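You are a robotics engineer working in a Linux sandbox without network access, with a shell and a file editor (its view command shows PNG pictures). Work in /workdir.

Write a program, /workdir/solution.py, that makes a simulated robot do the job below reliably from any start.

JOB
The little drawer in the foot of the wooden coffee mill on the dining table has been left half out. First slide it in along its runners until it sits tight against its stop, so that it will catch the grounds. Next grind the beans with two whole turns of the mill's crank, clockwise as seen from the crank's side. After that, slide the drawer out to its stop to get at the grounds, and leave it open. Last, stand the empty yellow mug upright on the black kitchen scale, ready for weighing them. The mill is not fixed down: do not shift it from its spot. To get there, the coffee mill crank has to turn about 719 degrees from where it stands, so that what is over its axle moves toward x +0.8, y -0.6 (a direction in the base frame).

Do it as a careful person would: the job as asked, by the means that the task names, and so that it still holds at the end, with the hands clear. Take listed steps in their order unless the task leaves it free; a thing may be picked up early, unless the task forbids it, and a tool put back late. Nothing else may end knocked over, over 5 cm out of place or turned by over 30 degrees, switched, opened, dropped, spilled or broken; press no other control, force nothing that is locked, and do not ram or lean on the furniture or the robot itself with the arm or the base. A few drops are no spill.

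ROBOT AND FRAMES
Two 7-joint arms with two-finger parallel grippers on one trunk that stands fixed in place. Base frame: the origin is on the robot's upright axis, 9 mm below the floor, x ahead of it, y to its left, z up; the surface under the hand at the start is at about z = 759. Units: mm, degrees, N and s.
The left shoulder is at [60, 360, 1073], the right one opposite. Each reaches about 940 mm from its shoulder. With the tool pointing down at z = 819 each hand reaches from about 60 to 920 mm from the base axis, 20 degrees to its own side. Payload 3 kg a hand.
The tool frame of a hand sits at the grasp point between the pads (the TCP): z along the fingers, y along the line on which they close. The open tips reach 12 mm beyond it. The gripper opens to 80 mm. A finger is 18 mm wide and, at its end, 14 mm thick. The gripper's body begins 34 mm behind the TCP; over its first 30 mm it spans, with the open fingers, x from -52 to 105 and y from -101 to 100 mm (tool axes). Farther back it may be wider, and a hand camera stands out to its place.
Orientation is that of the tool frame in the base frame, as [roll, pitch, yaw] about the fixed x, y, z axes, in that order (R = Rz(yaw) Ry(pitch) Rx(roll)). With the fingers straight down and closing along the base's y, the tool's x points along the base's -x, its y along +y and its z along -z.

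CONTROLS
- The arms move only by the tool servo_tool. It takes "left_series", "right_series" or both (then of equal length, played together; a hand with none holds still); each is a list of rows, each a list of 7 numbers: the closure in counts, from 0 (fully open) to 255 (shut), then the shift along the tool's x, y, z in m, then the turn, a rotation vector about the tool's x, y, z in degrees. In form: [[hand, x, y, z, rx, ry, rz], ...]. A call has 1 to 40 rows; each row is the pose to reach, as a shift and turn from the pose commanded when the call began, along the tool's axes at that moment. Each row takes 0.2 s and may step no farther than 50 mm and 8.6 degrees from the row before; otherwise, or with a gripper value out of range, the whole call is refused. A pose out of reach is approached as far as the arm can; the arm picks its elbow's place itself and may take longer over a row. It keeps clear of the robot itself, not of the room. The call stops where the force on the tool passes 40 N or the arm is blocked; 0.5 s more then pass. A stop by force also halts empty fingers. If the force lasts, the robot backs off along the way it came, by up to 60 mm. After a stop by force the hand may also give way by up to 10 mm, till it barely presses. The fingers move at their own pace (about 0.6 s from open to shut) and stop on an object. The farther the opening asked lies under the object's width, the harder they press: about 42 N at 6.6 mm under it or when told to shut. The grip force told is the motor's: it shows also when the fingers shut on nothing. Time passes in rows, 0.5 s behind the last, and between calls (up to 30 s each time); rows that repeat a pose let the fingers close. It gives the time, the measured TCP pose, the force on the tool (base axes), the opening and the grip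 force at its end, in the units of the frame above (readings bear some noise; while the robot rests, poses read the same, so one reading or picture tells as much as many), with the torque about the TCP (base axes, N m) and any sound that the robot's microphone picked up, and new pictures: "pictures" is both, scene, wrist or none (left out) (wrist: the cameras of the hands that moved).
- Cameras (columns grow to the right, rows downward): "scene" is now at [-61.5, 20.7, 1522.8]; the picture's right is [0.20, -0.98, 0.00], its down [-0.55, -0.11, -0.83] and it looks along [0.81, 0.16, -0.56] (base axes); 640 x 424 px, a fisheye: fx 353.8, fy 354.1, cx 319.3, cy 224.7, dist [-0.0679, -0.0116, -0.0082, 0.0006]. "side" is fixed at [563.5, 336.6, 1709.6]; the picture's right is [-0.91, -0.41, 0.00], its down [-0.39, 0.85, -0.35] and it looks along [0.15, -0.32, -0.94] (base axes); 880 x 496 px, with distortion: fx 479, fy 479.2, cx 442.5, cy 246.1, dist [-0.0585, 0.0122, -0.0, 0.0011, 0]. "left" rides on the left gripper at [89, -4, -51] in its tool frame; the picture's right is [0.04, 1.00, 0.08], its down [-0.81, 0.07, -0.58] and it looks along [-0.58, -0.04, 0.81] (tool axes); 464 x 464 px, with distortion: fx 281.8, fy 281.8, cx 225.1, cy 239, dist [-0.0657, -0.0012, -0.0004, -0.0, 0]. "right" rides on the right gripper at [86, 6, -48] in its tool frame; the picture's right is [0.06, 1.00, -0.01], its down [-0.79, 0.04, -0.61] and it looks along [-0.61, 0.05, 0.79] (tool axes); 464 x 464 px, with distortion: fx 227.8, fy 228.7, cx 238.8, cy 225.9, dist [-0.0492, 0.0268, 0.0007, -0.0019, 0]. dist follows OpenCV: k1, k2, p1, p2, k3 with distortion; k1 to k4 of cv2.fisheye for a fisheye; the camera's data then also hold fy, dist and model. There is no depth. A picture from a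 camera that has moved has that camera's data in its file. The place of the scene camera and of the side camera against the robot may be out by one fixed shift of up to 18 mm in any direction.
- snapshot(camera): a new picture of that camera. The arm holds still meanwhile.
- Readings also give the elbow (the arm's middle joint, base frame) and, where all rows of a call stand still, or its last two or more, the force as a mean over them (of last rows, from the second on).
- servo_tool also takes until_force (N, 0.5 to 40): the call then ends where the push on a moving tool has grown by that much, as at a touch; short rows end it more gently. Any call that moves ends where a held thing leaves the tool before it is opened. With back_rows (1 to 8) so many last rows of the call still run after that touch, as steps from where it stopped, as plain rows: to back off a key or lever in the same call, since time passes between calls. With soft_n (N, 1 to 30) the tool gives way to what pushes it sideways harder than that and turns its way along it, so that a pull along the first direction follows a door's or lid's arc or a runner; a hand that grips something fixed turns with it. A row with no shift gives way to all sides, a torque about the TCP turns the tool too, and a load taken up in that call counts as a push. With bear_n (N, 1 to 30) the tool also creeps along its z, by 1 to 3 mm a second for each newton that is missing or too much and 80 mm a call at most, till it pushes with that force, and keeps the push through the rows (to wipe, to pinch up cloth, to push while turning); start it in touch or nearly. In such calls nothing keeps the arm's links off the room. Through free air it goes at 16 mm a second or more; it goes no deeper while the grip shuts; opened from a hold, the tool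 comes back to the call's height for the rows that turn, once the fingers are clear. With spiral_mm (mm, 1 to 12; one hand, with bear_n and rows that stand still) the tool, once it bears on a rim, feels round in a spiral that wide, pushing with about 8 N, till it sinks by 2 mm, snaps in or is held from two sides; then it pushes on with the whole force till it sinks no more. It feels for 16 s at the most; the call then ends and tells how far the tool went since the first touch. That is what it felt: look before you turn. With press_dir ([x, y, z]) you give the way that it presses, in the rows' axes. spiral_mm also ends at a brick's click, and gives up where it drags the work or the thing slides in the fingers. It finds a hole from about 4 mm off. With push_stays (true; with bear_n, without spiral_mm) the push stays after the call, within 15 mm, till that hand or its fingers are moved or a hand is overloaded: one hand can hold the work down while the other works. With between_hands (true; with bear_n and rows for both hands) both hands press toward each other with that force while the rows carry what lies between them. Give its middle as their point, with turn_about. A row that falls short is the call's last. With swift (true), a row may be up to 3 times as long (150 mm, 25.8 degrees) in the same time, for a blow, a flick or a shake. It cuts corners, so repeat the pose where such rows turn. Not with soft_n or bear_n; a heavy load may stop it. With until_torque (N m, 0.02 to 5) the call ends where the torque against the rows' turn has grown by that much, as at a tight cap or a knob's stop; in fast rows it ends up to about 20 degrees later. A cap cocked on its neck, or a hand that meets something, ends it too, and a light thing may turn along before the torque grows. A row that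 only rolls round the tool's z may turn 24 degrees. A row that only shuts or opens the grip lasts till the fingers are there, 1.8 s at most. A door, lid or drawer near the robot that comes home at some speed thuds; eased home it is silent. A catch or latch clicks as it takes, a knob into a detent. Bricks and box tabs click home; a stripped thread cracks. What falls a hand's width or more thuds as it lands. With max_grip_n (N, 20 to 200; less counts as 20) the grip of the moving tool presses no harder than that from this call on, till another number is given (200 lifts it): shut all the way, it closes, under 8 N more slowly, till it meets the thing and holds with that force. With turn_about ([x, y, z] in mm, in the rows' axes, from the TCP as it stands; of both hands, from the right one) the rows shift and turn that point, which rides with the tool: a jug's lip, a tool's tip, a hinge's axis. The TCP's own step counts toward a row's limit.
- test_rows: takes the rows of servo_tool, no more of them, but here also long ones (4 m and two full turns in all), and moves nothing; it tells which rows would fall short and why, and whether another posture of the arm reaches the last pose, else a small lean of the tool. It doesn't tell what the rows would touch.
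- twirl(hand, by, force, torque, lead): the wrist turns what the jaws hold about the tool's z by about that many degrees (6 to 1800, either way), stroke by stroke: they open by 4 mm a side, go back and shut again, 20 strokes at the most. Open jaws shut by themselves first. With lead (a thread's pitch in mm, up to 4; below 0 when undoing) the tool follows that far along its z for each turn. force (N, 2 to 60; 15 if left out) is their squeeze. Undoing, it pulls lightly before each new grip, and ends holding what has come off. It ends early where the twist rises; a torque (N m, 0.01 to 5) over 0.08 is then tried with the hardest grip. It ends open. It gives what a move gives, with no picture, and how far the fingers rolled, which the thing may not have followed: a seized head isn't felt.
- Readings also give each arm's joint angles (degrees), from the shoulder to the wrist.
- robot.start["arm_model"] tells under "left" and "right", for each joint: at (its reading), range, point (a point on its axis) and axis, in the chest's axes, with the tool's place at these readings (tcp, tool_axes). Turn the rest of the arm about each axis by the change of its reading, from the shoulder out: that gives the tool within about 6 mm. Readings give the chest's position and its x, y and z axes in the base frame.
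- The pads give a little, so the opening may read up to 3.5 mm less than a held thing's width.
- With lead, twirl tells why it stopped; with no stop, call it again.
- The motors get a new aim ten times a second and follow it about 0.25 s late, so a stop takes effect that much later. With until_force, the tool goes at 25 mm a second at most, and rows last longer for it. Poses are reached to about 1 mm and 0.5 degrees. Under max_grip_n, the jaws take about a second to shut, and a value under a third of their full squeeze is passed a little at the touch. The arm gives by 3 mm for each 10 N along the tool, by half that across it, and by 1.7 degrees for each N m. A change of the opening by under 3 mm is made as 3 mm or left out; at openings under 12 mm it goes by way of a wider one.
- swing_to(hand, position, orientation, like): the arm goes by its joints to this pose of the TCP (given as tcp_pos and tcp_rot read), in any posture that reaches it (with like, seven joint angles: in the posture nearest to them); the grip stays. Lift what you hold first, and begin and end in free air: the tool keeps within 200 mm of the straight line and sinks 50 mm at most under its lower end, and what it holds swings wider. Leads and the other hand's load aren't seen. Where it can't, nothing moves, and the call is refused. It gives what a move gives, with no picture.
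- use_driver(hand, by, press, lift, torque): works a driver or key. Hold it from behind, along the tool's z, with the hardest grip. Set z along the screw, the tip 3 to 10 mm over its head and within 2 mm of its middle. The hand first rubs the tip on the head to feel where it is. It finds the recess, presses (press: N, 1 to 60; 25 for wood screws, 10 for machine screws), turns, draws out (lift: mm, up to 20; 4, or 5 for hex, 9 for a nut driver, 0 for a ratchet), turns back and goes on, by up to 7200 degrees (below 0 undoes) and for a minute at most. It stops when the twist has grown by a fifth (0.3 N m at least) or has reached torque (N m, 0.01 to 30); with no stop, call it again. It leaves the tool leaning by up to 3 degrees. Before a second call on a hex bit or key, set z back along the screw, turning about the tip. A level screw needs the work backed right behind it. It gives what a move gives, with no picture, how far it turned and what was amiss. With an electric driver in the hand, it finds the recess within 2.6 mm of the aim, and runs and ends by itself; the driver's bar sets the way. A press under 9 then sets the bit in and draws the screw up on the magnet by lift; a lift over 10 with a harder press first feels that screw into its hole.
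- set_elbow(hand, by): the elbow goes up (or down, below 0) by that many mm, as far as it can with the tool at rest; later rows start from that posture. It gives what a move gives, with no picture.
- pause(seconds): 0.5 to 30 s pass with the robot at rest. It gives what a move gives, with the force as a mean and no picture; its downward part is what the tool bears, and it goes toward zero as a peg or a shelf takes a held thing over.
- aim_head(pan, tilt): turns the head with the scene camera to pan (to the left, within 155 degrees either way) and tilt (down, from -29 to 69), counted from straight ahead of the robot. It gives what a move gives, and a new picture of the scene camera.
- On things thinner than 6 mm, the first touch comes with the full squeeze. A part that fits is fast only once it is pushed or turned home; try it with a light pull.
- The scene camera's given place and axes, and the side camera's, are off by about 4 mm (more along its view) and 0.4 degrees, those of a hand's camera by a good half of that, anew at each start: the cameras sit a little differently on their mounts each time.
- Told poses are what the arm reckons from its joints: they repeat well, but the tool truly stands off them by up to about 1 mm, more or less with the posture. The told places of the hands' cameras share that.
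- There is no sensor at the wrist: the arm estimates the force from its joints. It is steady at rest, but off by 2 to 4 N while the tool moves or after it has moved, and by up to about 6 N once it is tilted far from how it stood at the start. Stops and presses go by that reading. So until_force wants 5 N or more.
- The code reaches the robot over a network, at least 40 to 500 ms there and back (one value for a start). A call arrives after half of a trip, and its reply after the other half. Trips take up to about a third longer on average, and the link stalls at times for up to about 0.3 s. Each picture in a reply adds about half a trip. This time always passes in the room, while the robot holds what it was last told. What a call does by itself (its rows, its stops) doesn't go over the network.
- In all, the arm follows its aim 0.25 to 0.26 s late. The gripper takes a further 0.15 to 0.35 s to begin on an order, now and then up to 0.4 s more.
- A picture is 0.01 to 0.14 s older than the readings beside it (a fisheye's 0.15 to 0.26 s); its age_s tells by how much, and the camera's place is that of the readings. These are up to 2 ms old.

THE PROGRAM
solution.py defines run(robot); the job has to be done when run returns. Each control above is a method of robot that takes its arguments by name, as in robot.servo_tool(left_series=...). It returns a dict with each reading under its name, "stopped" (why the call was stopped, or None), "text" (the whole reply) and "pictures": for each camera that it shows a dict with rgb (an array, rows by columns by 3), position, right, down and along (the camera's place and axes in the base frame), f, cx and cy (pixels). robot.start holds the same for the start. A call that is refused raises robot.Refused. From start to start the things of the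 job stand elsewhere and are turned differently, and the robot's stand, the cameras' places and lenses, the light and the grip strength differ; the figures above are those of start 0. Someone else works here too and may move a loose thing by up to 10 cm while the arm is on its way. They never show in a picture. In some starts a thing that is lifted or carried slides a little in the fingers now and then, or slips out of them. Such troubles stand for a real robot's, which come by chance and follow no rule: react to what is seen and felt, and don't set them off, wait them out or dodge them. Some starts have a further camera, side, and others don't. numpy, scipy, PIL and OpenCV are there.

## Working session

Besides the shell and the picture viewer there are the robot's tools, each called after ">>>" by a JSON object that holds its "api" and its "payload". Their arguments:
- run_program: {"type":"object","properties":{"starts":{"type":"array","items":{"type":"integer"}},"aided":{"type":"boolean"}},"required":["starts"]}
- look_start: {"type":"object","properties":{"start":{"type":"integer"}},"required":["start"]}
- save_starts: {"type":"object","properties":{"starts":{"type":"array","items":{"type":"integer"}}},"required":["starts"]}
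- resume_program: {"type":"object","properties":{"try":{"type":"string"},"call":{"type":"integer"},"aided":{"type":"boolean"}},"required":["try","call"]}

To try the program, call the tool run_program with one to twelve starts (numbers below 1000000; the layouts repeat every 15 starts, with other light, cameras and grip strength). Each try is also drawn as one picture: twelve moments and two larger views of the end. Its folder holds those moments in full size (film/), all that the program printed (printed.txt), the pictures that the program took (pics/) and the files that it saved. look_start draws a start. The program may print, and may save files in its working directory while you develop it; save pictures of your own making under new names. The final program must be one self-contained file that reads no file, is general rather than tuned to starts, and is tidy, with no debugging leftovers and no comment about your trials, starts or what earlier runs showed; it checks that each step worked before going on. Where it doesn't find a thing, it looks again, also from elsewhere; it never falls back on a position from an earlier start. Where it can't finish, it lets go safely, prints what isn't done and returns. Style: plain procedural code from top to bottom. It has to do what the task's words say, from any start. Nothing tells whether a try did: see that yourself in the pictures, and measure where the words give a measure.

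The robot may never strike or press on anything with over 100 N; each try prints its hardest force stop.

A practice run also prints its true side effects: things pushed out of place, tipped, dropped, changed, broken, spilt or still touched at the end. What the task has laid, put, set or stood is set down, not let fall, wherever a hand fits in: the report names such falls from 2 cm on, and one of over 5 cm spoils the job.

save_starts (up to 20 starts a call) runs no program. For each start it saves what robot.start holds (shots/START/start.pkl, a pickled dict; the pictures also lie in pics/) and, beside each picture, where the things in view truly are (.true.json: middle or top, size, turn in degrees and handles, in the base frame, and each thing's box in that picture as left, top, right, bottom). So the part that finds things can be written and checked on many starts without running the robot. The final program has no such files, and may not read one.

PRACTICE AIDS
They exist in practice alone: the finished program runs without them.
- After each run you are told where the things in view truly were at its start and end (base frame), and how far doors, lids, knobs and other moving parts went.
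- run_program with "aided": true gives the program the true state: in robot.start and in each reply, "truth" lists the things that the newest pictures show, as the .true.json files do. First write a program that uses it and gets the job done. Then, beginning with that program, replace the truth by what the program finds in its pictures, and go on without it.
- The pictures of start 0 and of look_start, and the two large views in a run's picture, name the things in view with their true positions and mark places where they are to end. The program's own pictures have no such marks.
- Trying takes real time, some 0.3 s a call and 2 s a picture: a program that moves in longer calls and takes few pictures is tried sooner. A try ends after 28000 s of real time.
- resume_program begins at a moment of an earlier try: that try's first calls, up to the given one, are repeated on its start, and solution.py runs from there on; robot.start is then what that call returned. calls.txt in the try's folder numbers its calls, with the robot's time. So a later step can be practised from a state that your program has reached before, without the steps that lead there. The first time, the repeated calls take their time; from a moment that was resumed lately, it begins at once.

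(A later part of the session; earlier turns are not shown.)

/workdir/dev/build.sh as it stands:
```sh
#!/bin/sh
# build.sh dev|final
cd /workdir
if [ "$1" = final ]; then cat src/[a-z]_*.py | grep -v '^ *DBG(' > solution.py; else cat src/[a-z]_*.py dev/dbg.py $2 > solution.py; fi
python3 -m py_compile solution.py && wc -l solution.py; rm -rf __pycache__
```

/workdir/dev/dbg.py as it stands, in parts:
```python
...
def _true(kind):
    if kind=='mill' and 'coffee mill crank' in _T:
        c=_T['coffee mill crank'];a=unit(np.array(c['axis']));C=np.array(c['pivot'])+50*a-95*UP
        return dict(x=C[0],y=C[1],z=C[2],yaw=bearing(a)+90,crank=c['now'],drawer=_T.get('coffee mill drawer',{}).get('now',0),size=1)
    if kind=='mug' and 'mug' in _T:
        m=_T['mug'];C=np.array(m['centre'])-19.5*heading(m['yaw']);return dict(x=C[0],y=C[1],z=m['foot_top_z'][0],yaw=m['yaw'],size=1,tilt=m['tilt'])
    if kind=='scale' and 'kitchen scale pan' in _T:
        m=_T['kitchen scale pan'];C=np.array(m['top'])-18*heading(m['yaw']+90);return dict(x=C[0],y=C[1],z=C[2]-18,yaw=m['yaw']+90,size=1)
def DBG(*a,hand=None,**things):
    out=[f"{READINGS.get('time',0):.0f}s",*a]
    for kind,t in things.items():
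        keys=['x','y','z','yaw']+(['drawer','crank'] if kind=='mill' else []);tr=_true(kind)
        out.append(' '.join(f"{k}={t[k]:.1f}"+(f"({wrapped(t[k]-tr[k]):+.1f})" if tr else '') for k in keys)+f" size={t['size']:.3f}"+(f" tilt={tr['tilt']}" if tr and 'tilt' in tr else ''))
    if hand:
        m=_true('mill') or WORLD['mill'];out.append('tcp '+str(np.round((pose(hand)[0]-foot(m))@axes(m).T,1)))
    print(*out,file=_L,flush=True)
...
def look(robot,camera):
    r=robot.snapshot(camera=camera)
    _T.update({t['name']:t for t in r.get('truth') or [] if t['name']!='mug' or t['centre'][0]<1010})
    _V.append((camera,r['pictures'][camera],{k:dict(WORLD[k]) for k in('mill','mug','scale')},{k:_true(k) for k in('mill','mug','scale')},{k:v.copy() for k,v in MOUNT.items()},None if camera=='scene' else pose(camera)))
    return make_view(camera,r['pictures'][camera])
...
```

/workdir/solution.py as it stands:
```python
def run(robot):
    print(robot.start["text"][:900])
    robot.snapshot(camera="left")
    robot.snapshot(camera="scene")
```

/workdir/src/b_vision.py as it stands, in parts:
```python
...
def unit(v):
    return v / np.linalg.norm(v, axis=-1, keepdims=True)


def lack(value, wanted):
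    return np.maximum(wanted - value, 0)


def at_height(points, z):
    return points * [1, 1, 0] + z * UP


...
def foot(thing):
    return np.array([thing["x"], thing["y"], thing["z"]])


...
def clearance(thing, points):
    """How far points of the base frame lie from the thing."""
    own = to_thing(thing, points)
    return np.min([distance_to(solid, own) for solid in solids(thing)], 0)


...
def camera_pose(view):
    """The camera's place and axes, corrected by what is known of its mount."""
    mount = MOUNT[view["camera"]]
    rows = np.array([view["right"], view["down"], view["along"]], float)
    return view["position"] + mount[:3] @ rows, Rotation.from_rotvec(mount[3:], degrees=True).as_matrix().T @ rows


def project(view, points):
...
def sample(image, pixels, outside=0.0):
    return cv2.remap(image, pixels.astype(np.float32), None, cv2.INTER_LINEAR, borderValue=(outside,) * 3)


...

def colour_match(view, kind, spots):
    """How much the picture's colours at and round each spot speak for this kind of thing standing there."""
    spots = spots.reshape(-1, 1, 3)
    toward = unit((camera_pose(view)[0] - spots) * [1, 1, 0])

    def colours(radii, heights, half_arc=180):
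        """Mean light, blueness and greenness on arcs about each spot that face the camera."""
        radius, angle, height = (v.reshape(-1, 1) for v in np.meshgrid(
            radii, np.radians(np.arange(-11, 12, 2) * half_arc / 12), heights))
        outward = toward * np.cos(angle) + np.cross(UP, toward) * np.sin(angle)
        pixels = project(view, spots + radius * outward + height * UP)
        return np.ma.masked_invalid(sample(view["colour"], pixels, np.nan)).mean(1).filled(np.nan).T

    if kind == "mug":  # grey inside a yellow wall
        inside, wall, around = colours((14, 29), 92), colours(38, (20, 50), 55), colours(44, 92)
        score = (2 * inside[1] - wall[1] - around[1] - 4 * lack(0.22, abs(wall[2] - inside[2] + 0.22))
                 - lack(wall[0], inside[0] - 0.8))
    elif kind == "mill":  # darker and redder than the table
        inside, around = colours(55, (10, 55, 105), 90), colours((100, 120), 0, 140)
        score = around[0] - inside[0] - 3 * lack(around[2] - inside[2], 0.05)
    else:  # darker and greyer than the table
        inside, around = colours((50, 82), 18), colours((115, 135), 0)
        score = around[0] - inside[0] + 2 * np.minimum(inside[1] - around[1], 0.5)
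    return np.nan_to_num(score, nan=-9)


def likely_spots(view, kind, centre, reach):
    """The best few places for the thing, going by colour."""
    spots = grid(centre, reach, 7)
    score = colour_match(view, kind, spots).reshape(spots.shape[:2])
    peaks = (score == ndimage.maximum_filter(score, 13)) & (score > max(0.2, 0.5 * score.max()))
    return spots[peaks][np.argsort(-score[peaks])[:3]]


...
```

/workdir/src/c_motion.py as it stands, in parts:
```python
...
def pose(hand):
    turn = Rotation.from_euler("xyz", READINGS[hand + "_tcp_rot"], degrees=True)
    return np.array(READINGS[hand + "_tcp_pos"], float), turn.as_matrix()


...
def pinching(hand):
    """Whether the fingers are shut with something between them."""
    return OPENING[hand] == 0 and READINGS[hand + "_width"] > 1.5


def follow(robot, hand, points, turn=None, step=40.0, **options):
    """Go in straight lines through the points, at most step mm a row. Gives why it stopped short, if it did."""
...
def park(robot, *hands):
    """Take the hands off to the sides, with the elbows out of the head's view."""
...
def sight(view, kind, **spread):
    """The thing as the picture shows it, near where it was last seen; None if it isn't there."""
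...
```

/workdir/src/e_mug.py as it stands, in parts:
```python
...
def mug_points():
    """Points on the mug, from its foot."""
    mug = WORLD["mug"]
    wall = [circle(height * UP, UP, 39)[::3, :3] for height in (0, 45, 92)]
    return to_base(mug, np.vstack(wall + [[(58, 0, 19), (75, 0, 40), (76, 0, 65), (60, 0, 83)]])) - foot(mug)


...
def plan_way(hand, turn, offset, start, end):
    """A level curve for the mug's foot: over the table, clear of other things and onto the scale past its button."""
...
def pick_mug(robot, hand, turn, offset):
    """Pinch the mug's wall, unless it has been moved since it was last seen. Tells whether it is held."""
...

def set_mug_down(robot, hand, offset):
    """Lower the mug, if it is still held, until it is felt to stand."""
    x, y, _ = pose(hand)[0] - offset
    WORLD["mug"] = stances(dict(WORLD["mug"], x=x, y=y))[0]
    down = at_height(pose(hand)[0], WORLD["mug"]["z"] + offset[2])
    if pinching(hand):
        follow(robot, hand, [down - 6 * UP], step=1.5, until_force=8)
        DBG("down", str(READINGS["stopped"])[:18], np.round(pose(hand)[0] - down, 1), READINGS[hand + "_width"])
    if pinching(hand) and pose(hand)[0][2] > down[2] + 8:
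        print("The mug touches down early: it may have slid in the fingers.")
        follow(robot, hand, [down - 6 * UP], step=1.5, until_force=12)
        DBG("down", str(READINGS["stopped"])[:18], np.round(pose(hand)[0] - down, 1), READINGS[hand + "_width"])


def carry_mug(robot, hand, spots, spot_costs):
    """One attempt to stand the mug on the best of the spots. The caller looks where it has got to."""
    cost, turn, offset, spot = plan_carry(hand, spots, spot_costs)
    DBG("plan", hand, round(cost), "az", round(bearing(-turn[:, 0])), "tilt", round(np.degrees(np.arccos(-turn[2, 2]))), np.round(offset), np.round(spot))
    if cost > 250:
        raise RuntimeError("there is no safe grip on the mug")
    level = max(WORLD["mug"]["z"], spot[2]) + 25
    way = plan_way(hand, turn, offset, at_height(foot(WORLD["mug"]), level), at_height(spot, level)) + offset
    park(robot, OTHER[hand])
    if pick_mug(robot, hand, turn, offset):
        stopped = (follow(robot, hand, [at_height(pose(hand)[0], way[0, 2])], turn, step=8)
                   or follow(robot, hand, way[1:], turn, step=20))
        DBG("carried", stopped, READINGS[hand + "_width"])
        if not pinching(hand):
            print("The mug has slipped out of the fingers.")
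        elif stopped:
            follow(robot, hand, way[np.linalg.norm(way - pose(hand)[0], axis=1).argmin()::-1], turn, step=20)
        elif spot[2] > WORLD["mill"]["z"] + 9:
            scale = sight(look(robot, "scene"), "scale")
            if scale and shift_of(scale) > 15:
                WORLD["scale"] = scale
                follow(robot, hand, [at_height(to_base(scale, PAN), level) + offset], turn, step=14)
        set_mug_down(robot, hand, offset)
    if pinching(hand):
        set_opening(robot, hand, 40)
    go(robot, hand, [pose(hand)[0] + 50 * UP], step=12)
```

>>> {"api": "resume_program", "payload": {"try": "020_start116", "call": 182}}

```text
start 116: the program ran to its end; ended at 372 s after 2 calls; force stops 0; side effects: coffee mug is still touched; picture: runs/023_start116/film.png
truly, at the start (base frame, mm): coffee mill drawer middle [751.0, 60.0, 771.0], slid to 30.0 (shut 0.0, open 65.0); coffee mill crank middle [761.0, -40.0, 838.0], turned to 1.4 degrees (shut 0.0, open 360.0); mug middle [842.0, -146.0, 790.0], turned 72.0 degrees; kitchen scale pan top [721.0, 332.0, 762.0], turned -93.0 degrees; kitchen scale tare button middle [614.0, 283.0, 763.0], slid to -0.0 (shut 0.0, open 2.0); kitchen scale middle [703.0, 333.0, 753.0], turned -93.0 degrees; coffee mill middle [780.0, 35.0, 829.0], turned -131.0 degrees; spray bottle trigger middle [901.0, 465.0, 969.0], turned to -0.0 degrees (shut 0.0, open 20.0); chess rook middle [771.0, -445.0, 780.0], turned -161.0 degrees; spray bottle middle [871.0, 486.0, 878.0], turned 146.0 degrees; chess knight middle [813.0, -430.0, 783.0], turned -161.0 degrees
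truly, at the end (base frame, mm): coffee mill drawer middle [724.0, 83.0, 771.0], slid to 65.0 (shut 0.0, open 65.0); coffee mill crank middle [761.0, -40.0, 835.0], turned to 726.0 degrees (shut 0.0, open 360.0); mug middle [647.0, -262.0, 830.0], turned 68.0 degrees; kitchen scale pan top [721.0, 332.0, 762.0], turned -93.0 degrees; chess rook middle [771.0, -445.0, 780.0], turned -161.0 degrees; chess knight middle [813.0, -430.0, 783.0], turned -161.0 degrees; chess pawn middle [786.0, -487.0, 777.0], turned 109.0 degrees; chess bishop middle [856.0, -415.0, 786.0], turned -161.0 degrees; chess pawn middle [828.0, -472.0, 777.0], turned 109.0 degrees; chess queen middle [898.0, -400.0, 790.0], turned -161.0 degrees; chess pawn middle [871.0, -457.0, 777.0], turned 109.0 degrees; chess pawn middle [913.0, -442.0, 777.0], turned 109.0 degrees; chess king middle [941.0, -385.0, 793.0], turned -161.0 degrees; chess pawn middle [956.0, -427.0, 777.0], turned 109.0 degrees; coffee mill middle [780.0, 35.0, 829.0], turned -131.0 degrees; chess bishop middle [983.0, -370.0, 786.0], turned -161.0 degrees
truly, parts that move: coffee mill drawer slides from 0 (shut) to 65 (open) mm: 30 at the start, -0 to 65 on the way, 65 at the end; coffee mill crank turns from 0 (shut) to 360 (open) degrees: 1.4 at the start, 1.4 to 726 on the way, 726 at the end; kitchen scale tare button slides from 0 (shut) to 2 (open) mm: -0 at the start, -0 to -0 on the way, -0 at the end; spray bottle trigger turns from 0 (shut) to 20 (open) degrees: -0 at the start, -0 to -0 on the way, -0 at the end
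time: 370.9
left_tcp_pos: [613.5, -302.4, 865.7]
left_tcp_rot: [-179.5, 23.8, 132.5]
left_ft_force: [0.0, 1.6, -2.7]
left_moment: [-0.26, -0.01, -0.27]
left_width: 6.1
left_gripper_force: 40.0
left_joint angles: [41.8, 66.7, 15.7, 52.2, -20.5, 39.3, 10.8]
left_elbow: [285.0, 129.0, 1125.0]
right_tcp_pos: [450.7, -479.8, 1101.0]
right_tcp_rot: [-179.8, 0.1, -179.7]
right_ft_force: [2.0, 1.7, 0.2]
right_moment: [-0.19, 0.38, -0.16]
right_width: 0.0
right_gripper_force: 30.7
right_joint angles: [1.3, -27.0, -16.5, 140.4, -8.3, 65.7, -10.4]
right_elbow: [-12.0, -385.1, 1391.1]
left joints allow a turn about the tool's z of: [230.0, -120.0]
chest position: [0.1, -0.1, 1073.0]
chest axes: [[1.0, 0.0, -0.0001], [0.0, 1.0, 0.0], [0.0001, 0.0, 1.0]]
head pan, tilt: [0.1, 40.0]
```

```bash
cd /workdir && cp dev/final_v1.py solution.py && python3 - <<'E'
from PIL import Image
import glob
W=Image.new('RGB',(464*2,464+330))
for i,r in enumerate(['023','021']):
    d=f'runs/{r}_start116/pics/'
    W.paste(Image.open(glob.glob(d+'*left.png')[0]).convert('RGB'),(464*i,0))
    f=Image.open(glob.glob(d+'*scene.png')[0]).convert('RGB')
    b=(330,140,470,240) if i==0 else (170,150,310,250)
    W.paste(f.crop(b).resize((464,330),Image.LANCZOS),(464*i,464))
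W.save('/tmp/v.png')
E
grep -h "pinched\|carried\| down " runs/01[2-9]*/log.txt | awk '{ if ($2=="pinched") printf "\nP %s ", $3; else if ($2=="carried") printf "C %s ", $NF; else printf "D %s %s ", $(NF-1), $NF }' | sort | uniq -c | sort -k5 | awk '{$1=$1};1' | paste - - - | cut -c1-150
```

```text
1	1 P 0.0	1 P 5.5 C 0.0
1 P 5.6 C 0.0	1 P 5.9 C 0.0	1 P 6.0 C 0.0
1 P 6.3 C 0.0	3 P 6.6 C 0.0	1 P 4.8 C 4.3 D -0.6 1.1]
1 P 4.3 C 4.3 D 0.2 0.4]	1 P 5.9 C 4.3 D 0.7 15.2] D 0.9 14.7]	1 P 4.3 C 4.3 D 0.9] 4.3
1 P 4.6 C 4.4 D 0.5] 4.4	1 P 4.4 C 4.4 D 0.7] 4.4	1 P 4.6 C 4.4 D 0.7] 4.4
1 P 4.6 C 4.4 D 1. ]	2 P 4.5 C 4.5 D 1.1] 4.5	1 P 5.6 C 4.5 D 22.2] 4.5 D 22.2] 4.5
1 P 4.6 C 4.6 D 1.7] 4.6	1 P 4.9 C 4.6 D 1.7] 4.9	1 P 5.3 C 4.6 D 15.2] 4.6 D 14.3] 4.6
1 P 4.9 C 4.7 D -1.3 1.9]	1 P 4.7 C 4.7 D 0.7] 4.7	1 P 4.7 C 4.7 D 0.9] 4.3
1 P 4.8 C 4.8 D 0.3] 4.8	1 P 4.8 C 4.8 D 1.3] 4.8	1 P 5.9 C 4.9 D -1.2 16.9] D -1.4 16.5]
1 P 5.3 C 5.0 D 1.1] 5.0	1 P 5.0 C 5.0 D 1.4] 4.8	1 P 5.1 C 5.1 D -0.4 0.8]
1 P 5.1 C 5.1 D 0.6 0.4]	1 P 5.3 C 5.1 D 1.4] 5.1	1 P 5.7 C 5.1 D 10.1] 5.1 D 9.7] 5.1
1 P 5.7 C 5.1 D 2.8] 5.1	1 P 5.2 C 5.2 D -1. 0.5]	1 P 5.2 C 5.2 D 0.9] 5.2
1 P 5.2 C 5.2 D 1.7] 5.2	1 P 6.0 C 5.2 D ] 5.2 D 41.6] 5.2	1 P 5.5 C 5.3 D -0.9 0.4]
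1 P 5.5 C 5.3 D 1.6] 5.3	1 P 5.4 C 5.4 D 0.9] 5.4	1 P 5.4 C 5.4 D 1.2] 5.4
1 P 5.6 C 5.4 D ] 5.4	1 P 5.5 C 5.5 D 0.6 1.3]	1 P 5.5 C 5.5 D 1.1] 5.5
1 P 5.5 C 5.5 D 1.4] 5.5	1 P 5.7 C 5.5 D 1.6] 5.7	1 P 5.9 C 5.5 D 3.7] 5.5
1 P 5.5 C 5.5 D ] 5.5	1 P 5.7 C 5.6 D 0.6] 5.6	1 P 5.6 C 5.6 D 0.9] 5.6
1 P 5.9 C 5.6 D 2.1] 5.6	1 P 5.7 C 5.6 D 2.2] 5.6	1 P 5.9 C 5.6 D 41.6] 5.6 D 41.9] 5.6
1 P 5.7 C 5.7 D -0.9 1.7]	1 P 5.7 C 5.7 D 1.1] 5.7	1 P 5.9 C 5.7 D 1.1] 5.7
1 P 5.7 C 5.7 D 1.2] 5.7	1 P 6.0 C 5.7 D 1.2] 5.7	1 P 5.7 C 5.7 D 1.3] 5.7
1 P 6.0 C 5.7 D 1.3] 5.7	1 P 6.0 C 5.7 D 1.4] 5.7	1 P 5.9 C 5.7 D 1.4] 5.9
1 P 5.9 C 5.7 D 1.5] 5.9	1 P 5.7 C 5.7 D 2.1] 5.7	1 P 6.2 C 5.7 D 2.7] 5.7
1 P 5.9 C 5.8 D 0.6] 5.8	1 P 5.8 C 5.8 D 0.9] 5.8	1 P 6.0 C 5.8 D 0.9] 5.8
1 P 5.8 C 5.8 D 1.2] 5.8	1 P 5.8 C 5.8 D 1.3] 5.8	1 P 5.8 C 5.8 D 1.7] 5.8
1 P 6.0 C 5.8 D 15.1] 6.0 D 14.4] 6.0	1 P 5.9 C 5.9 D -0.1] 5.9	1 P 5.9 C 5.9 D -0.6 1.7]
1 P 5.9 C 5.9 D -0.8 0.9]	1 P 5.9 C 5.9 D 0.8] 5.9	2 P 5.9 C 5.9 D 0.9] 5.9
1 P 5.9 C 5.9 D 1.3] 5.9	1 P 5.9 C 5.9 D 1.5] 5.9	1 P 5.9 C 5.9 D 1.7] 5.9
1 P 5.9 C 5.9 D ] 5.9	1 P 6.0 C 6.0 D 0.9] 6.0	1 P 6.0 C 6.0 D 1. 1.9]
1 P 6.0 C 6.0 D 1.5] 6.0	1 P 8.6 C 6.0 D 11.5] 6.0 D 11.3] 6.0	1 P 6.2 C 6.2 D 1.3] 6.2
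1 P 6.2 C 6.2 D 5.5] 6.2	1 P 6.5 C 6.5 D 0.8] 6.5	1 P 5.2 C tilt=1 D 0.7 0.8]
1 P 4.4 C tilt=2 D -0.5 1.6]	1 P 6.0 C tilt=2 D 1. ]	1 P 5.2 C tilt=3 D 2. ]
```

View /tmp/v.png

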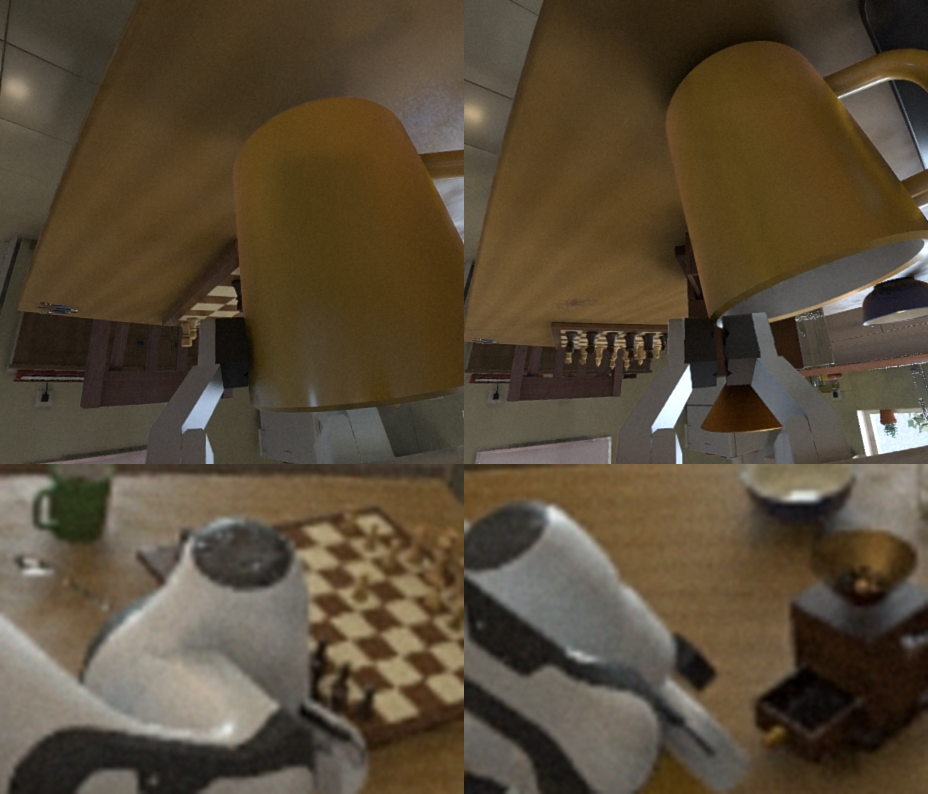

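```bash
cd /workdir && python3 - <<'E'
import re
p='src/b_vision.py'; s=open(p).read()
a=s.index('def colour_match'); b=s.index('def likely_spots')
s=s[:a]+'''def arc_colours(view, spots, radii, heights, half_arc=180):
    """Mean light, blueness and greenness on arcs about each spot that face the camera."""
    spots = spots.reshape(-1, 1, 3)
    toward = unit((camera_pose(view)[0] - spots) * [1, 1, 0])
    radius, angle, height = (v.reshape(-1, 1) for v in np.meshgrid(
        radii, np.radians(np.arange(-11, 12, 2) * half_arc / 12), heights))
    outward = toward * np.cos(angle) + np.cross(UP, toward) * np.sin(angle)
    pixels = project(view, spots + radius * outward + height * UP)
    return np.ma.masked_invalid(sample(view["colour"], pixels, np.nan)).mean(1).filled(np.nan).T


def colour_match(view, kind, spots):
    """How much the picture's colours at and round each spot speak for this kind of thing standing there."""
    if kind == "mug":  # grey inside a yellow wall
        inside, around = arc_colours(view, spots, (14, 29), 92), arc_colours(view, spots, 44, 92)
        wall = arc_colours(view, spots, 38, (20, 50), 55)
        score = (2 * inside[1] - wall[1] - around[1] - 4 * lack(0.22, abs(wall[2] - inside[2] + 0.22))
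                 - lack(wall[0], inside[0] - 0.8))
    elif kind == "mill":  # darker and redder than the table
        inside, around = arc_colours(view, spots, 55, (10, 55, 105), 90), arc_colours(view, spots, (100, 120), 0, 140)
        score = around[0] - inside[0] - 3 * lack(around[2] - inside[2], 0.05)
    else:  # darker and greyer than the table
        inside, around = arc_colours(view, spots, (50, 82), 18), arc_colours(view, spots, (115, 135), 0)
        score = around[0] - inside[0] + 2 * np.minimum(inside[1] - around[1], 0.5)
    return np.nan_to_num(score, nan=-9)


'''+s[b:]
open(p,'w').write(s)

p='src/e_mug.py'; s=open(p).read()
s=s.replace('''def set_mug_down(robot''','''def hangs_low(robot, hand, offset):
    """Whether the mug has slid so far that the hand's camera misses the upper part of its yellow wall."""
    view, spot = look(robot, hand), pose(hand)[0] - offset
    upper, lower = (arc_colours(view, spot, 38, height, 30)[1, 0] for height in (75, 35))
    DBG("hang", np.round([arc_colours(view, spot, 38, height, 30)[1, 0] - lower for height in (95, 90, 85, 80, 75, 70, 65)], 2), round(lower, 2))
    return upper > lower + 0.5


def follow_with_mug(robot, hand, turn, offset, way):
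    """Take the mug's foot along the way, with a look at the grip before the scale. Tells whether it got there."""
    standing = at_height(way, WORLD["scale"]["z"])[:, None] + mug_points()
    brink = np.append(clearance(WORLD["scale"], standing).min(1) < 15, True).argmax()
    way = way + offset
    stopped = (follow(robot, hand, [at_height(pose(hand)[0], way[0, 2])], turn, step=8)
               or follow(robot, hand, way[1:brink], turn, step=20))
    if pinching(hand) and not stopped:
        if hangs_low(robot, hand, offset):
            print("The mug hangs low in the fingers, so it is set down here.")
            return False
        stopped = follow(robot, hand, way[brink:], turn, step=20)
    DBG("carried", stopped, READINGS[hand + "_width"])
    if not pinching(hand):
        print("The mug has slipped out of the fingers.")
    elif stopped:
        follow(robot, hand, way[np.linalg.norm(way - pose(hand)[0], axis=1).argmin()::-1], turn, step=20)
    return pinching(hand) and not stopped


def set_mug_down(robot''')
a=s.index('    way = plan_way(hand, turn, offset, at_height'); b=s.index('            scale = sight(look(robot, "scene"), "scale")')
s=s[:a]+'''    way = plan_way(hand, turn, offset, at_height(foot(WORLD["mug"]), level), at_height(spot, level))
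    park(robot, OTHER[hand])
    if pick_mug(robot, hand, turn, offset):
        if follow_with_mug(robot, hand, turn, offset, way) and spot[2] > WORLD["mill"]["z"] + 9:
'''+s[b:]
open(p,'w').write(s)

p='dev/dbg.py'; s=open(p).read()
s=s.replace("size=1)","size=1,lean=UPRIGHT)").replace("size=1,tilt=","size=1,lean=UPRIGHT,tilt=")
open(p,'w').write(s)
E
sed -n '/^def carry_mug/,$p' src/e_mug.py; dev/build.sh dev
```

```text
def carry_mug(robot, hand, spots, spot_costs):
    """One attempt to stand the mug on the best of the spots. The caller looks where it has got to."""
    cost, turn, offset, spot = plan_carry(hand, spots, spot_costs)
    DBG("plan", hand, round(cost), "az", round(bearing(-turn[:, 0])), "tilt", round(np.degrees(np.arccos(-turn[2, 2]))), np.round(offset), np.round(spot))
    if cost > 250:
        raise RuntimeError("there is no safe grip on the mug")
    level = max(WORLD["mug"]["z"], spot[2]) + 25
    way = plan_way(hand, turn, offset, at_height(foot(WORLD["mug"]), level), at_height(spot, level))
    park(robot, OTHER[hand])
    if pick_mug(robot, hand, turn, offset):
        if follow_with_mug(robot, hand, turn, offset, way) and spot[2] > WORLD["mill"]["z"] + 9:
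            scale = sight(look(robot, "scene"), "scale")
            if scale and shift_of(scale) > 15:
                WORLD["scale"] = scale
                follow(robot, hand, [at_height(to_base(scale, PAN), level) + offset], turn, step=14)
        set_mug_down(robot, hand, offset)
    if pinching(hand):
        set_opening(robot, hand, 40)
    go(robot, hand, [pose(hand)[0] + 50 * UP], step=12)
1124 solution.py
```

>>> {"api": "run_program", "payload": {"starts": [116,107,32], "aided": true}}

```text
start 116: the program ran to its end; ended at 410 s after 198 calls; force stops 0; side effects: none; picture: runs/024_start116/film.png
truly, at the start (base frame, mm): coffee mill drawer middle [751.0, 60.0, 771.0], slid to 30.0 (shut 0.0, open 65.0); coffee mill crank middle [761.0, -40.0, 838.0], turned to 1.4 degrees (shut 0.0, open 360.0); mug middle [842.0, -146.0, 790.0], turned 72.0 degrees; kitchen scale pan top [721.0, 332.0, 762.0], turned -93.0 degrees; kitchen scale tare button middle [614.0, 283.0, 763.0], slid to -0.0 (shut 0.0, open 2.0); kitchen scale middle [703.0, 333.0, 753.0], turned -93.0 degrees; coffee mill middle [780.0, 35.0, 829.0], turned -131.0 degrees; spray bottle trigger middle [901.0, 465.0, 969.0], turned to -0.0 degrees (shut 0.0, open 20.0); chess rook middle [771.0, -445.0, 780.0], turned -161.0 degrees; spray bottle middle [871.0, 486.0, 878.0], turned 146.0 degrees; chess knight middle [813.0, -430.0, 783.0], turned -161.0 degrees
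truly, at the end (base frame, mm): coffee mill drawer middle [724.0, 83.0, 771.0], slid to 65.0 (shut 0.0, open 65.0); coffee mill crank middle [761.0, -40.0, 835.0], turned to 726.8 degrees (shut 0.0, open 360.0); mug middle [726.0, 346.0, 808.0], turned 69.0 degrees; kitchen scale pan top [721.0, 332.0, 762.0], turned -93.0 degrees; kitchen scale tare button middle [614.0, 283.0, 763.0], slid to -0.0 (shut 0.0, open 2.0)
truly, parts that move: coffee mill drawer slides from 0 (shut) to 65 (open) mm: 30 at the start, -0 to 65 on the way, 65 at the end; coffee mill crank turns from 0 (shut) to 360 (open) degrees: 1.4 at the start, 1.4 to 726.8 on the way, 726.8 at the end; kitchen scale tare button slides from 0 (shut) to 2 (open) mm: -0 at the start, -0 to -0 on the way, -0 at the end; spray bottle trigger turns from 0 (shut) to 20 (open) degrees: -0 at the start, -0 to -0 on the way, -0 at the end
Done: shut the drawer
Done: turn the crank twice
Done: open the drawer
Done: stand the mug on the scale
Done: check that the drawer is open

start 107: the program ran to its end; ended at 385 s after 214 calls; force stops 1, the hardest at 40 N; side effects: none; picture: runs/024_start107/film.png
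truly, at the start (base frame, mm): coffee mill drawer middle [738.0, -89.0, 776.0], slid to 28.2 (shut 0.0, open 65.0); coffee mill crank middle [730.0, -189.0, 843.0], turned to 1.4 degrees (shut 0.0, open 360.0); mug middle [688.0, -366.0, 794.0], turned -123.0 degrees; kitchen scale pan top [765.0, 174.0, 766.0], turned -95.0 degrees; kitchen scale tare button middle [656.0, 128.0, 767.0], slid to -0.0 (shut 0.0, open 2.0); kitchen scale middle [747.0, 175.0, 757.0], turned -95.0 degrees; chess rook middle [662.0, -619.0, 784.0], turned -166.0 degrees; coffee mill middle [762.0, -118.0, 834.0], turned -141.0 degrees; spray bottle trigger middle [906.0, 354.0, 974.0], turned to -0.0 degrees (shut 0.0, open 20.0)
truly, at the end (base frame, mm): coffee mill drawer middle [712.0, -56.0, 776.0], slid to 65.0 (shut 0.0, open 65.0); coffee mill crank middle [726.0, -183.0, 840.0], turned to 725.4 degrees (shut 0.0, open 360.0); mug middle [756.0, 163.0, 812.0], turned -122.0 degrees; kitchen scale pan top [765.0, 174.0, 766.0], turned -95.0 degrees; chess rook middle [662.0, -619.0, 784.0], turned -166.0 degrees; chess knight middle [706.0, -608.0, 787.0], turned -166.0 degrees; chess pawn middle [673.0, -663.0, 781.0], turned 104.0 degrees
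truly, parts that move: coffee mill drawer slides from 0 (shut) to 65 (open) mm: 28.2 at the start, -0 to 65 on the way, 65 at the end; coffee mill crank turns from 0 (shut) to 360 (open) degrees: 1.4 at the start, 1.4 to 725.4 on the way, 725.4 at the end; kitchen scale tare button slides from 0 (shut) to 2 (open) mm: -0 at the start, -0 to -0 on the way, -0 at the end; spray bottle trigger turns from 0 (shut) to 20 (open) degrees: -0 at the start, -0 to -0 on the way, -0 at the end
Done: shut the drawer
Done: turn the crank twice
Done: open the drawer
Done: stand the mug on the scale
Done: check that the drawer is open

start 32: the program ran to its end; ended at 441 s after 211 calls; force stops 0; side effects: none; picture: runs/024_start32/film.png
truly, at the start (base frame, mm): coffee mill drawer middle [738.0, -89.0, 776.0], slid to 28.2 (shut 0.0, open 65.0); coffee mill crank middle [730.0, -189.0, 843.0], turned to 1.4 degrees (shut 0.0, open 360.0); mug middle [688.0, -366.0, 794.0], turned -123.0 degrees; kitchen scale pan top [765.0, 174.0, 766.0], turned -95.0 degrees; chess rook middle [662.0, -619.0, 784.0], turned -166.0 degrees; chess knight middle [706.0, -609.0, 787.0], turned -166.0 degrees; chess bishop middle [750.0, -598.0, 790.0], turned -166.0 degrees; kitchen scale tare button middle [656.0, 128.0, 767.0], slid to -0.0 (shut 0.0, open 2.0); chess queen middle [793.0, -587.0, 794.0], turned -166.0 degrees; chess pawn middle [673.0, -663.0, 781.0], turned 104.0 degrees; chess pawn middle [717.0, -652.0, 781.0], turned 104.0 degrees; coffee mill middle [762.0, -118.0, 834.0], turned -141.0 degrees; chess pawn middle [760.0, -641.0, 781.0], turned 104.0 degrees; chess king middle [837.0, -576.0, 797.0], turned -166.0 degrees; chess pawn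 middle [804.0, -631.0, 781.0], turned 104.0 degrees; kitchen scale middle [747.0, 175.0, 757.0], turned -95.0 degrees
truly, at the end (base frame, mm): coffee mill drawer middle [715.0, -61.0, 776.0], slid to 65.0 (shut 0.0, open 65.0); coffee mill crank middle [730.0, -188.0, 840.0], turned to 725.2 degrees (shut 0.0, open 360.0); mug middle [757.0, 161.0, 812.0], turned -112.0 degrees; kitchen scale pan top [765.0, 174.0, 766.0], turned -95.0 degrees; chess rook middle [662.0, -619.0, 784.0], turned -166.0 degrees; chess knight middle [706.0, -609.0, 787.0], turned -166.0 degrees; chess pawn middle [673.0, -663.0, 781.0], turned 104.0 degrees
truly, parts that move: coffee mill drawer slides from 0 (shut) to 65 (open) mm: 28.2 at the start, -0 to 65 on the way, 65 at the end; coffee mill crank turns from 0 (shut) to 360 (open) degrees: 1.4 at the start, 1.4 to 725.2 on the way, 725.2 at the end; kitchen scale tare button slides from 0 (shut) to 2 (open) mm: -0 at the start, -0 to -0 on the way, -0 at the end; spray bottle trigger turns from 0 (shut) to 20 (open) degrees: -0 at the start, -0 to -0 on the way, -0 at the end
The mug touches down early: it may have slid in the fingers.
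Done: shut the drawer
Done: turn the crank twice
Done: open the drawer
Done: stand the mug on the scale
Done: check that the drawer is open
```

```bash
cd /workdir && grep -v "sight\|head " runs/024_start107/log.txt | cut -c1-190; grep -h "hang\| down " runs/024_start{116,32}/log.txt; cat src/d_mill.py
```

```text
19s swung right [-28. -26.  10. 140.   5.  65. -21.] [ -7. -26.  -9. 141.  -4.  65. -14.] [ -7. -26.  -9. 141.  -4.  65. -14.]
33s swung left [-23. -26.   5. 141.   3.  65. -19.] [  0. -27. -16. 141.  -8.  65. -11.] [  1. -27. -16. 140.  -8.  66. -11.]
33s measure [0.51 0.55 0.54 0.48 0.53 0.62] x=761.3(+0.4) y=-118.1(+0.5) z=749.6(+1.6) yaw=128.9(+0.0) drawer=28.0(-0.2) crank=1.6(+0.2) size=1.000
47s room 19
47s plan right 28 az 16 tilt 0 [-10.  36.  74.] [ 565. -370.  750.]
47s way room 49
58s pinched 5.7 21.5 [ 0. -0.  3.]
63s hang [0.93 0.06 0.02 0.03 0.02 0.02 0.02] -1.15
63s carried None 5.7
67s down stopped in row 20  [-0.2  1.3  1. ] 5.7
72s room 51
86s touch right [ 0.  2. -0.] tcp [-37.8  43.  141.6]
88s hold right [-8.  2. 24.] tcp [-37.7  42.8 141.5]
88s levelled x=761.3(+0.4) y=-117.9(+0.7) z=747.5(-0.5) yaw=128.9(-0.1) drawer=28.0(-0.2) crank=1.6(+0.2) size=1.009
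97s read drawer 0.46 x=762.3(+1.4) y=-119.3(-0.7) z=747.5(-0.5) yaw=128.7(-0.2) drawer=28.3(+0.1) crank=1.6(-0.1) size=1.009
107s pushed stopped in row 12  [-3.  2. -0.] tcp [86.1 -1.6 37.7]
112s read drawer 0.4 x=762.2(+1.3) y=-118.2(+0.4) z=747.5(-0.5) yaw=128.6(-0.4) drawer=0.1(+0.1) crank=1.6(-0.5) size=1.009
136s touch left [-2.  3.  0.] tcp [ 43.6 -40.  141.5]
138s hold left [-10.   6.  25.] tcp [ 43.4 -40.  141.4]
143s read crank 0.46 x=762.1(+1.2) y=-117.5(+1.0) z=747.5(-0.5) yaw=129.0(+0.0) drawer=0.1(+0.1) crank=2.0(-0.5) size=1.009
157s stroke 130.0 None [ 2. -1. -2.] tcp [11.5 84.5 60.1]
162s read crank 0.36 x=762.4(+1.5) y=-117.7(+0.9) z=747.5(-0.5) yaw=129.0(+0.1) drawer=0.1(+0.1) crank=132.0(-0.5) size=1.009
176s stroke 255.00000000000003 None [-3.  3. -0.] tcp [ 13.1  84.2 124.2]
181s read crank 0.5 x=762.2(+1.3) y=-117.9(+0.7) z=747.5(-0.5) yaw=129.1(+0.2) drawer=0.1(+0.1) crank=251.6(-0.6) size=1.009
199s stroke 490.0 None [ 1. -2. -2.] tcp [10.8 83.9 60.6]
204s read crank 0.37 x=762.1(+1.2) y=-118.1(+0.5) z=747.5(-0.5) yaw=128.8(-0.2) drawer=0.1(+0.1) crank=491.0(-0.4) size=1.009
218s stroke 615.0 None [-2.  4. -2.] tcp [ 13.6  84.5 124.1]
223s read crank 0.5 x=762.5(+1.6) y=-117.5(+1.1) z=747.5(-0.5) yaw=129.0(+0.1) drawer=0.1(+0.1) crank=610.9(-0.6) size=1.009
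236s stroke 724.9582787947454 None [-3.  1.  2.] tcp [-55.6  84.3 114.9]
240s read crank 0.43 x=763.2(+2.3) y=-117.6(+1.0) z=747.5(-0.5) yaw=128.9(-0.1) drawer=0.1(+0.1) crank=725.1(-0.2) size=1.009
265s touch right [ 1.  1. -0.] tcp [-38.6  43.3 141.7]
268s hold right [-7.  2. 24.] tcp [-38.6  43.1 141.7]
274s read drawer 0.39 x=762.5(+1.6) y=-118.0(+0.6) z=747.5(-0.5) yaw=128.8(-0.1) drawer=-0.3(-0.3) crank=725.1(-0.2) size=1.009
283s !! left stopped in row 1 (right hand): the force on the tool passed its limit at 40 N (the readings are from after the stop); the commanded pose is now the measured one []
283s gripped 13.5 [-4.  3.  1.] tcp [74.2 -1.6 38.8]
290s pulled None 13.5 [ 3. -4.  1.] tcp [145.9  -0.8  39. ]
297s read drawer 0.49 x=758.5(+1.6) y=-114.6(-1.0) z=747.5(-0.5) yaw=128.6(-0.3) drawer=66.4(+1.4) crank=725.1(-0.3) size=1.009
310s plan right 5 az -1 tilt 0 [ 1. 38. 75.] [ 590. -171.  747.]
310s way room 49
321s pinched 5.9 21.8 [-1.  0.  4.]
326s hang [0.71 0.06 0.05 0.05 0.05 0.05 0.03] -1.19
326s carried None 5.7
331s down stopped in row 21  [0.9 0.7 1.6] 5.7
342s plan left 14 az 0 tilt 0 [-0. 38. 76.] [765. 174. 766.]
342s way room 38
354s pinched 5.9 22.2 [-3. -2.  3.]
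360s hang [ 0.5  -0.02 -0.02 -0.03 -0.01 -0.01 -0.01] -1.2
364s carried None 5.4
368s down stopped in row 19  [-0.1  0.1  3.3] 5.4
379s read drawer 0.5 x=758.4(+1.5) y=-113.9(-0.4) z=747.5(-0.5) yaw=128.4(-0.5) drawer=65.5(+0.5) crank=725.1(-0.3) size=1.009
385s swung left [-25. -26.   7. 141.   4.  65. -20.] [  0. -27. -16. 141.  -8.  66. -11.] [  1. -27. -16. 140.  -8.  66. -11.]
77s hang [0.93 0.03 0.03 0.03 0.04 0.03 0.02] -1.4
82s down stopped in row 19  [0.4 0.3 2. ] 5.8
379s hang [ 0.51  0.27  0.26  0.22  0.09 -0.01 -0.01] -1.04
388s down stopped in row 20  [-0.2  0.2  1.2] 6.1
74s hang [ 0.94  0.9   0.92  0.93  0.3  -0.21 -0.22] -1.15
78s down stopped in row 11  [ 0.6  0.7 15.5] 4.8
80s down stopped in row 6 ( [ 1.   0.8 15.1] 4.8
374s hang [ 1.15  0.05  0.04  0.01  0.02 -0.   -0.  ] -1.35
379s down stopped in row 20  [-0.1  0.9  1.4] 5.9
413s hang [ 0.9   0.6  -0.09 -0.1  -0.1  -0.1  -0.11] -1.09
423s down stopped in row 19  [0.9 0.4 4.6] 5.9


# ---------------------------------------------------------------- the hands' ways at the mill

def mill_tool(facing, tilt):
    """Tool axes for a hand that faces this way in the mill's frame."""
    return tool(WORLD["mill"]["yaw"] + facing, tilt)


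def at_mill(points):
    """Points of a hand's way, from the mill's frame (in true mm) into the base frame."""
    return foot(WORLD["mill"]) + np.asarray(points, float) @ axes(WORLD["mill"])


def hold_way(hand):
    """Tool axes and way by which shut fingers come down on a corner of the mill's top, beside the funnel."""
    way = np.array([44, -38, 125.7]) * WORLD["mill"]["size"] + [[75, -27, 100], [16, -6, 27], [0, 0, 22]]
    return (mill_tool(160, 40), way) if hand == "left" else (mill_tool(-70, 40), way[:, [1, 0, 2]])


def at_knob(out):
    """Where the TCP stands when the fingers' foremost edge is at the end of the knob, with the drawer this far out."""
    return np.array([71.2 + out, 0, 34.3]) * WORLD["mill"]["size"] + [13.8, 0, 5]


def pushing(angle, gap=0):
    """Where the TCP stands when the shut fingertips, coming from behind, are this gap short of the crank's grip."""
    size = WORLD["mill"]["size"]
    sideways, downward, apart = np.sin(np.radians(angle)), max(np.cos(np.radians(angle)), 0), 8.5 * size + gap
    return (crank_grip(angle) + [0, 85, 0]) * size + [-apart * sideways - 14 * np.tanh(sideways / 0.3), 0,
                                                      apart * downward + 4 + 11 * np.tanh(downward / 0.3)]


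def lifting(angle, gap=0):
    """Where the TCP stands when the crank's grip lies in the hollow of the shut fingers, this gap over its floor."""
    return (crank_grip(angle) + [0, 86, 0]) * WORLD["mill"]["size"] - (20 + gap) * UP


def crank_stroke(angle, goal):
    """The next stroke from this angle: the hand's way in, round and out, and the angle at which it ends.

    The grip doesn't spin on its pin, so it is never clamped: the fingers push it down and round,
    and lift it through the rising part of the turn, where they can't get behind it.
    """
    phase = (angle - 115) % 360 + 115
    place, end = (lifting, 255) if phase < 240 else (pushing, 490)
    end = min(angle + end - phase, goal)
    clear = np.array([0, 27, 0])
    return ([place(angle, 6) + clear, place(angle, 6)],
            [place(a) for a in np.linspace(angle, end, int((end - angle) / 5) + 2)],
            [place(end, 5), place(end, 5) + clear], end)
```

```bash
cd /workdir && awk '$2>272 && $2<292' runs/024_start107/calls.txt; grep -h gripped runs/01[2-7]*/log.txt | awk '{printf "%s ", $3}'; cat > solution.py <<'E'
import numpy as np
def show(tag, r):
    print(tag, r["stopped"] and r["stopped"][:80], "R", r["right_ft_force"], r["right_tcp_pos"], "L", r["left_ft_force"], r["left_tcp_pos"], r["left_width"], r["left_gripper_force"])
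def run(robot):
    show("start", robot.start)
    show("shut", robot.servo_tool(left_series=[[255,0,0,0,0,0,0]]))
    show("shut", robot.servo_tool(left_series=[[255,0,0,0,0,0,0]]))
E
```

```text
151 273.9 s servo_tool
152 274.0 s snapshot
153 276.5 s servo_tool
154 280.0 s servo_tool
155 281.7 s servo_tool
156 282.8 s servo_tool
157 285.8 s servo_tool
158 289.9 s servo_tool
159 291.5 s servo_tool
12.8 12.8 12.9 13.2 12.9 13.0 13.0 13.0 13.2 13.3 13.3 13.2 12.8 13.3 13.3 13.1 13.5 12.9 12.9 13.2 13.3 13.3 12.9 13.2 13.0 13.0 13.2 13.2 13.2 13.4 13.0 12.9 
```

>>> {"api": "resume_program", "payload": {"try": "024_start107", "call": 155}}

```text
start 107: the program ran to its end; ended at 284 s after 2 calls; force stops 1, the hardest at 40 N; side effects: mill is still touched; mill drawer is still touched; mill drawer was not taken as far as it goes; picture: runs/025_start107/film.png
truly, at the start (base frame, mm): coffee mill drawer middle [738.0, -89.0, 776.0], slid to 28.2 (shut 0.0, open 65.0); coffee mill crank middle [730.0, -189.0, 843.0], turned to 1.4 degrees (shut 0.0, open 360.0); mug middle [688.0, -366.0, 794.0], turned -123.0 degrees; kitchen scale pan top [765.0, 174.0, 766.0], turned -95.0 degrees; kitchen scale tare button middle [656.0, 128.0, 767.0], slid to -0.0 (shut 0.0, open 2.0); kitchen scale middle [747.0, 175.0, 757.0], turned -95.0 degrees; chess rook middle [662.0, -619.0, 784.0], turned -166.0 degrees; coffee mill middle [762.0, -118.0, 834.0], turned -141.0 degrees; spray bottle trigger middle [906.0, 354.0, 974.0], turned to -0.0 degrees (shut 0.0, open 20.0)
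truly, at the end (base frame, mm): coffee mill drawer middle [757.0, -111.0, 776.0], slid to -0.0 (shut 0.0, open 65.0); coffee mill crank middle [730.0, -188.0, 840.0], turned to 725.4 degrees (shut 0.0, open 360.0); mug middle [554.0, -383.0, 794.0], turned -122.0 degrees; kitchen scale pan top [765.0, 174.0, 766.0], turned -95.0 degrees; coffee mill middle [762.0, -118.0, 834.0], turned -141.0 degrees; kitchen scale tare button middle [656.0, 128.0, 767.0], slid to -0.0 (shut 0.0, open 2.0); kitchen scale middle [747.0, 175.0, 757.0], turned -95.0 degrees; teaspoon middle [921.0, -323.0, 755.0], turned 50.0 degrees; bowl middle [1132.0, -65.0, 779.0], turned 139.0 degrees; chess king middle [837.0, -576.0, 797.0], turned -166.0 degrees; chess bishop middle [881.0, -565.0, 790.0], turned -166.0 degrees; chess queen middle [793.0, -587.0, 794.0], turned -166.0 degrees; chess knight middle [925.0, -555.0, 787.0], turned -166.0 degrees; mug middle [1083.0, -416.0, 794.0], turned 114.0 degrees; chess bishop middle [750.0, -598.0, 790.0], turned -166.0 degrees; chess rook middle [968.0, -544.0, 784.0], turned -166.0 degrees
truly, parts that move: coffee mill drawer slides from 0 (shut) to 65 (open) mm: 28.2 at the start, -0 to 28.2 on the way, -0 at the end; coffee mill crank turns from 0 (shut) to 360 (open) degrees: 1.4 at the start, 1.4 to 725.4 on the way, 725.4 at the end; kitchen scale tare button slides from 0 (shut) to 2 (open) mm: -0 at the start, -0 to -0 on the way, -0 at the end; spray bottle trigger turns from 0 (shut) to 20 (open) degrees: -0 at the start, -0 to -0 on the way, -0 at the end
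start None R [-6.9, 1.4, 24.7] [751.9, -175.4, 889.4] L [-4.4, 2.7, -0.3] [715.4, -59.3, 786.2] 30.0 0.1
shut stopped in row 1 (right hand): the force on the tool passed its limit at 40 N (t R [0.7, 1.5, 1.9] [753.1, -175.8, 889.7] L [-4.2, 2.7, 0.8] [715.5, -60.1, 786.8] 13.5 22.2
shut None R [-0.4, 1.6, 1.9] [752.7, -175.2, 889.4] L [-4.7, 2.8, 1.5] [715.5, -60.1, 786.8] 13.5 21.7
```

```bash
cd /workdir && cat > solution.py <<'E'
import numpy as np
def show(tag, r):
    print(tag, r["stopped"] and r["stopped"][:80], "R", r["right_ft_force"], r["right_tcp_pos"], "L", r["left_ft_force"], r["left_tcp_pos"], r["left_width"], r["left_gripper_force"])
def rows(ws):
    return [[float(255*(1-w/80)),0,0,0,0,0,0] for w in ws]
def run(robot):
    show("start", robot.start)
    for w in (21,17.5,14,0):
        show(w, robot.servo_tool(left_series=rows([w])))
E
```

```text
(no output)
```

>>> {"api": "resume_program", "payload": {"try": "024_start107", "call": 155}}

```text
start 107: the program ran to its end; ended at 286 s after 4 calls; force stops 0; side effects: mill is still touched; mill drawer is still touched; mill drawer was not taken as far as it goes; picture: runs/026_start107/film.png
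truly, at the start (base frame, mm): coffee mill drawer middle [738.0, -89.0, 776.0], slid to 28.2 (shut 0.0, open 65.0); coffee mill crank middle [730.0, -189.0, 843.0], turned to 1.4 degrees (shut 0.0, open 360.0); mug middle [688.0, -366.0, 794.0], turned -123.0 degrees; kitchen scale pan top [765.0, 174.0, 766.0], turned -95.0 degrees; kitchen scale tare button middle [656.0, 128.0, 767.0], slid to -0.0 (shut 0.0, open 2.0); kitchen scale middle [747.0, 175.0, 757.0], turned -95.0 degrees; chess rook middle [662.0, -619.0, 784.0], turned -166.0 degrees; coffee mill middle [762.0, -118.0, 834.0], turned -141.0 degrees; spray bottle trigger middle [906.0, 354.0, 974.0], turned to -0.0 degrees (shut 0.0, open 20.0)
truly, at the end (base frame, mm): coffee mill drawer middle [756.0, -111.0, 776.0], slid to 0.0 (shut 0.0, open 65.0); coffee mill crank middle [730.0, -188.0, 840.0], turned to 725.4 degrees (shut 0.0, open 360.0); mug middle [554.0, -383.0, 794.0], turned -122.0 degrees; kitchen scale pan top [765.0, 174.0, 766.0], turned -95.0 degrees; coffee mill middle [762.0, -118.0, 834.0], turned -141.0 degrees; kitchen scale tare button middle [656.0, 128.0, 767.0], slid to -0.0 (shut 0.0, open 2.0); kitchen scale middle [747.0, 175.0, 757.0], turned -95.0 degrees; teaspoon middle [921.0, -323.0, 755.0], turned 50.0 degrees; bowl middle [1132.0, -65.0, 779.0], turned 139.0 degrees; chess king middle [837.0, -576.0, 797.0], turned -166.0 degrees; chess bishop middle [881.0, -565.0, 790.0], turned -166.0 degrees; chess queen middle [793.0, -587.0, 794.0], turned -166.0 degrees; chess knight middle [925.0, -555.0, 787.0], turned -166.0 degrees; mug middle [1083.0, -416.0, 794.0], turned 114.0 degrees; chess bishop middle [750.0, -598.0, 790.0], turned -166.0 degrees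; chess rook middle [968.0, -544.0, 784.0], turned -166.0 degrees
truly, parts that move: coffee mill drawer slides from 0 (shut) to 65 (open) mm: 28.2 at the start, 0 to 28.2 on the way, 0 at the end; coffee mill crank turns from 0 (shut) to 360 (open) degrees: 1.4 at the start, 1.4 to 725.4 on the way, 725.4 at the end; kitchen scale tare button slides from 0 (shut) to 2 (open) mm: -0 at the start, -0 to -0 on the way, -0 at the end; spray bottle trigger turns from 0 (shut) to 20 (open) degrees: -0 at the start, -0 to -0 on the way, -0 at the end
start None R [-6.9, 1.4, 24.7] [751.9, -175.4, 889.4] L [-4.4, 2.7, -0.3] [715.4, -59.3, 786.2] 30.0 0.1
21 None R [-6.6, 1.4, 24.5] [751.9, -175.4, 889.4] L [-2.0, 2.1, 0.1] [715.7, -59.9, 786.5] 21.1 0.0
17.5 None R [-6.6, 1.3, 24.4] [751.9, -175.4, 889.4] L [-2.8, 2.2, -0.1] [715.5, -59.8, 786.7] 18.1 0.1
14 None R [-6.4, 1.4, 24.6] [752.0, -175.4, 889.4] L [-3.0, 2.2, -2.0] [715.0, -60.1, 786.6] 14.3 0.6
0 None R [-6.3, 1.6, 24.4] [752.0, -175.4, 889.4] L [-3.8, 1.7, -0.6] [715.0, -60.3, 786.5] 13.5 22.4
```

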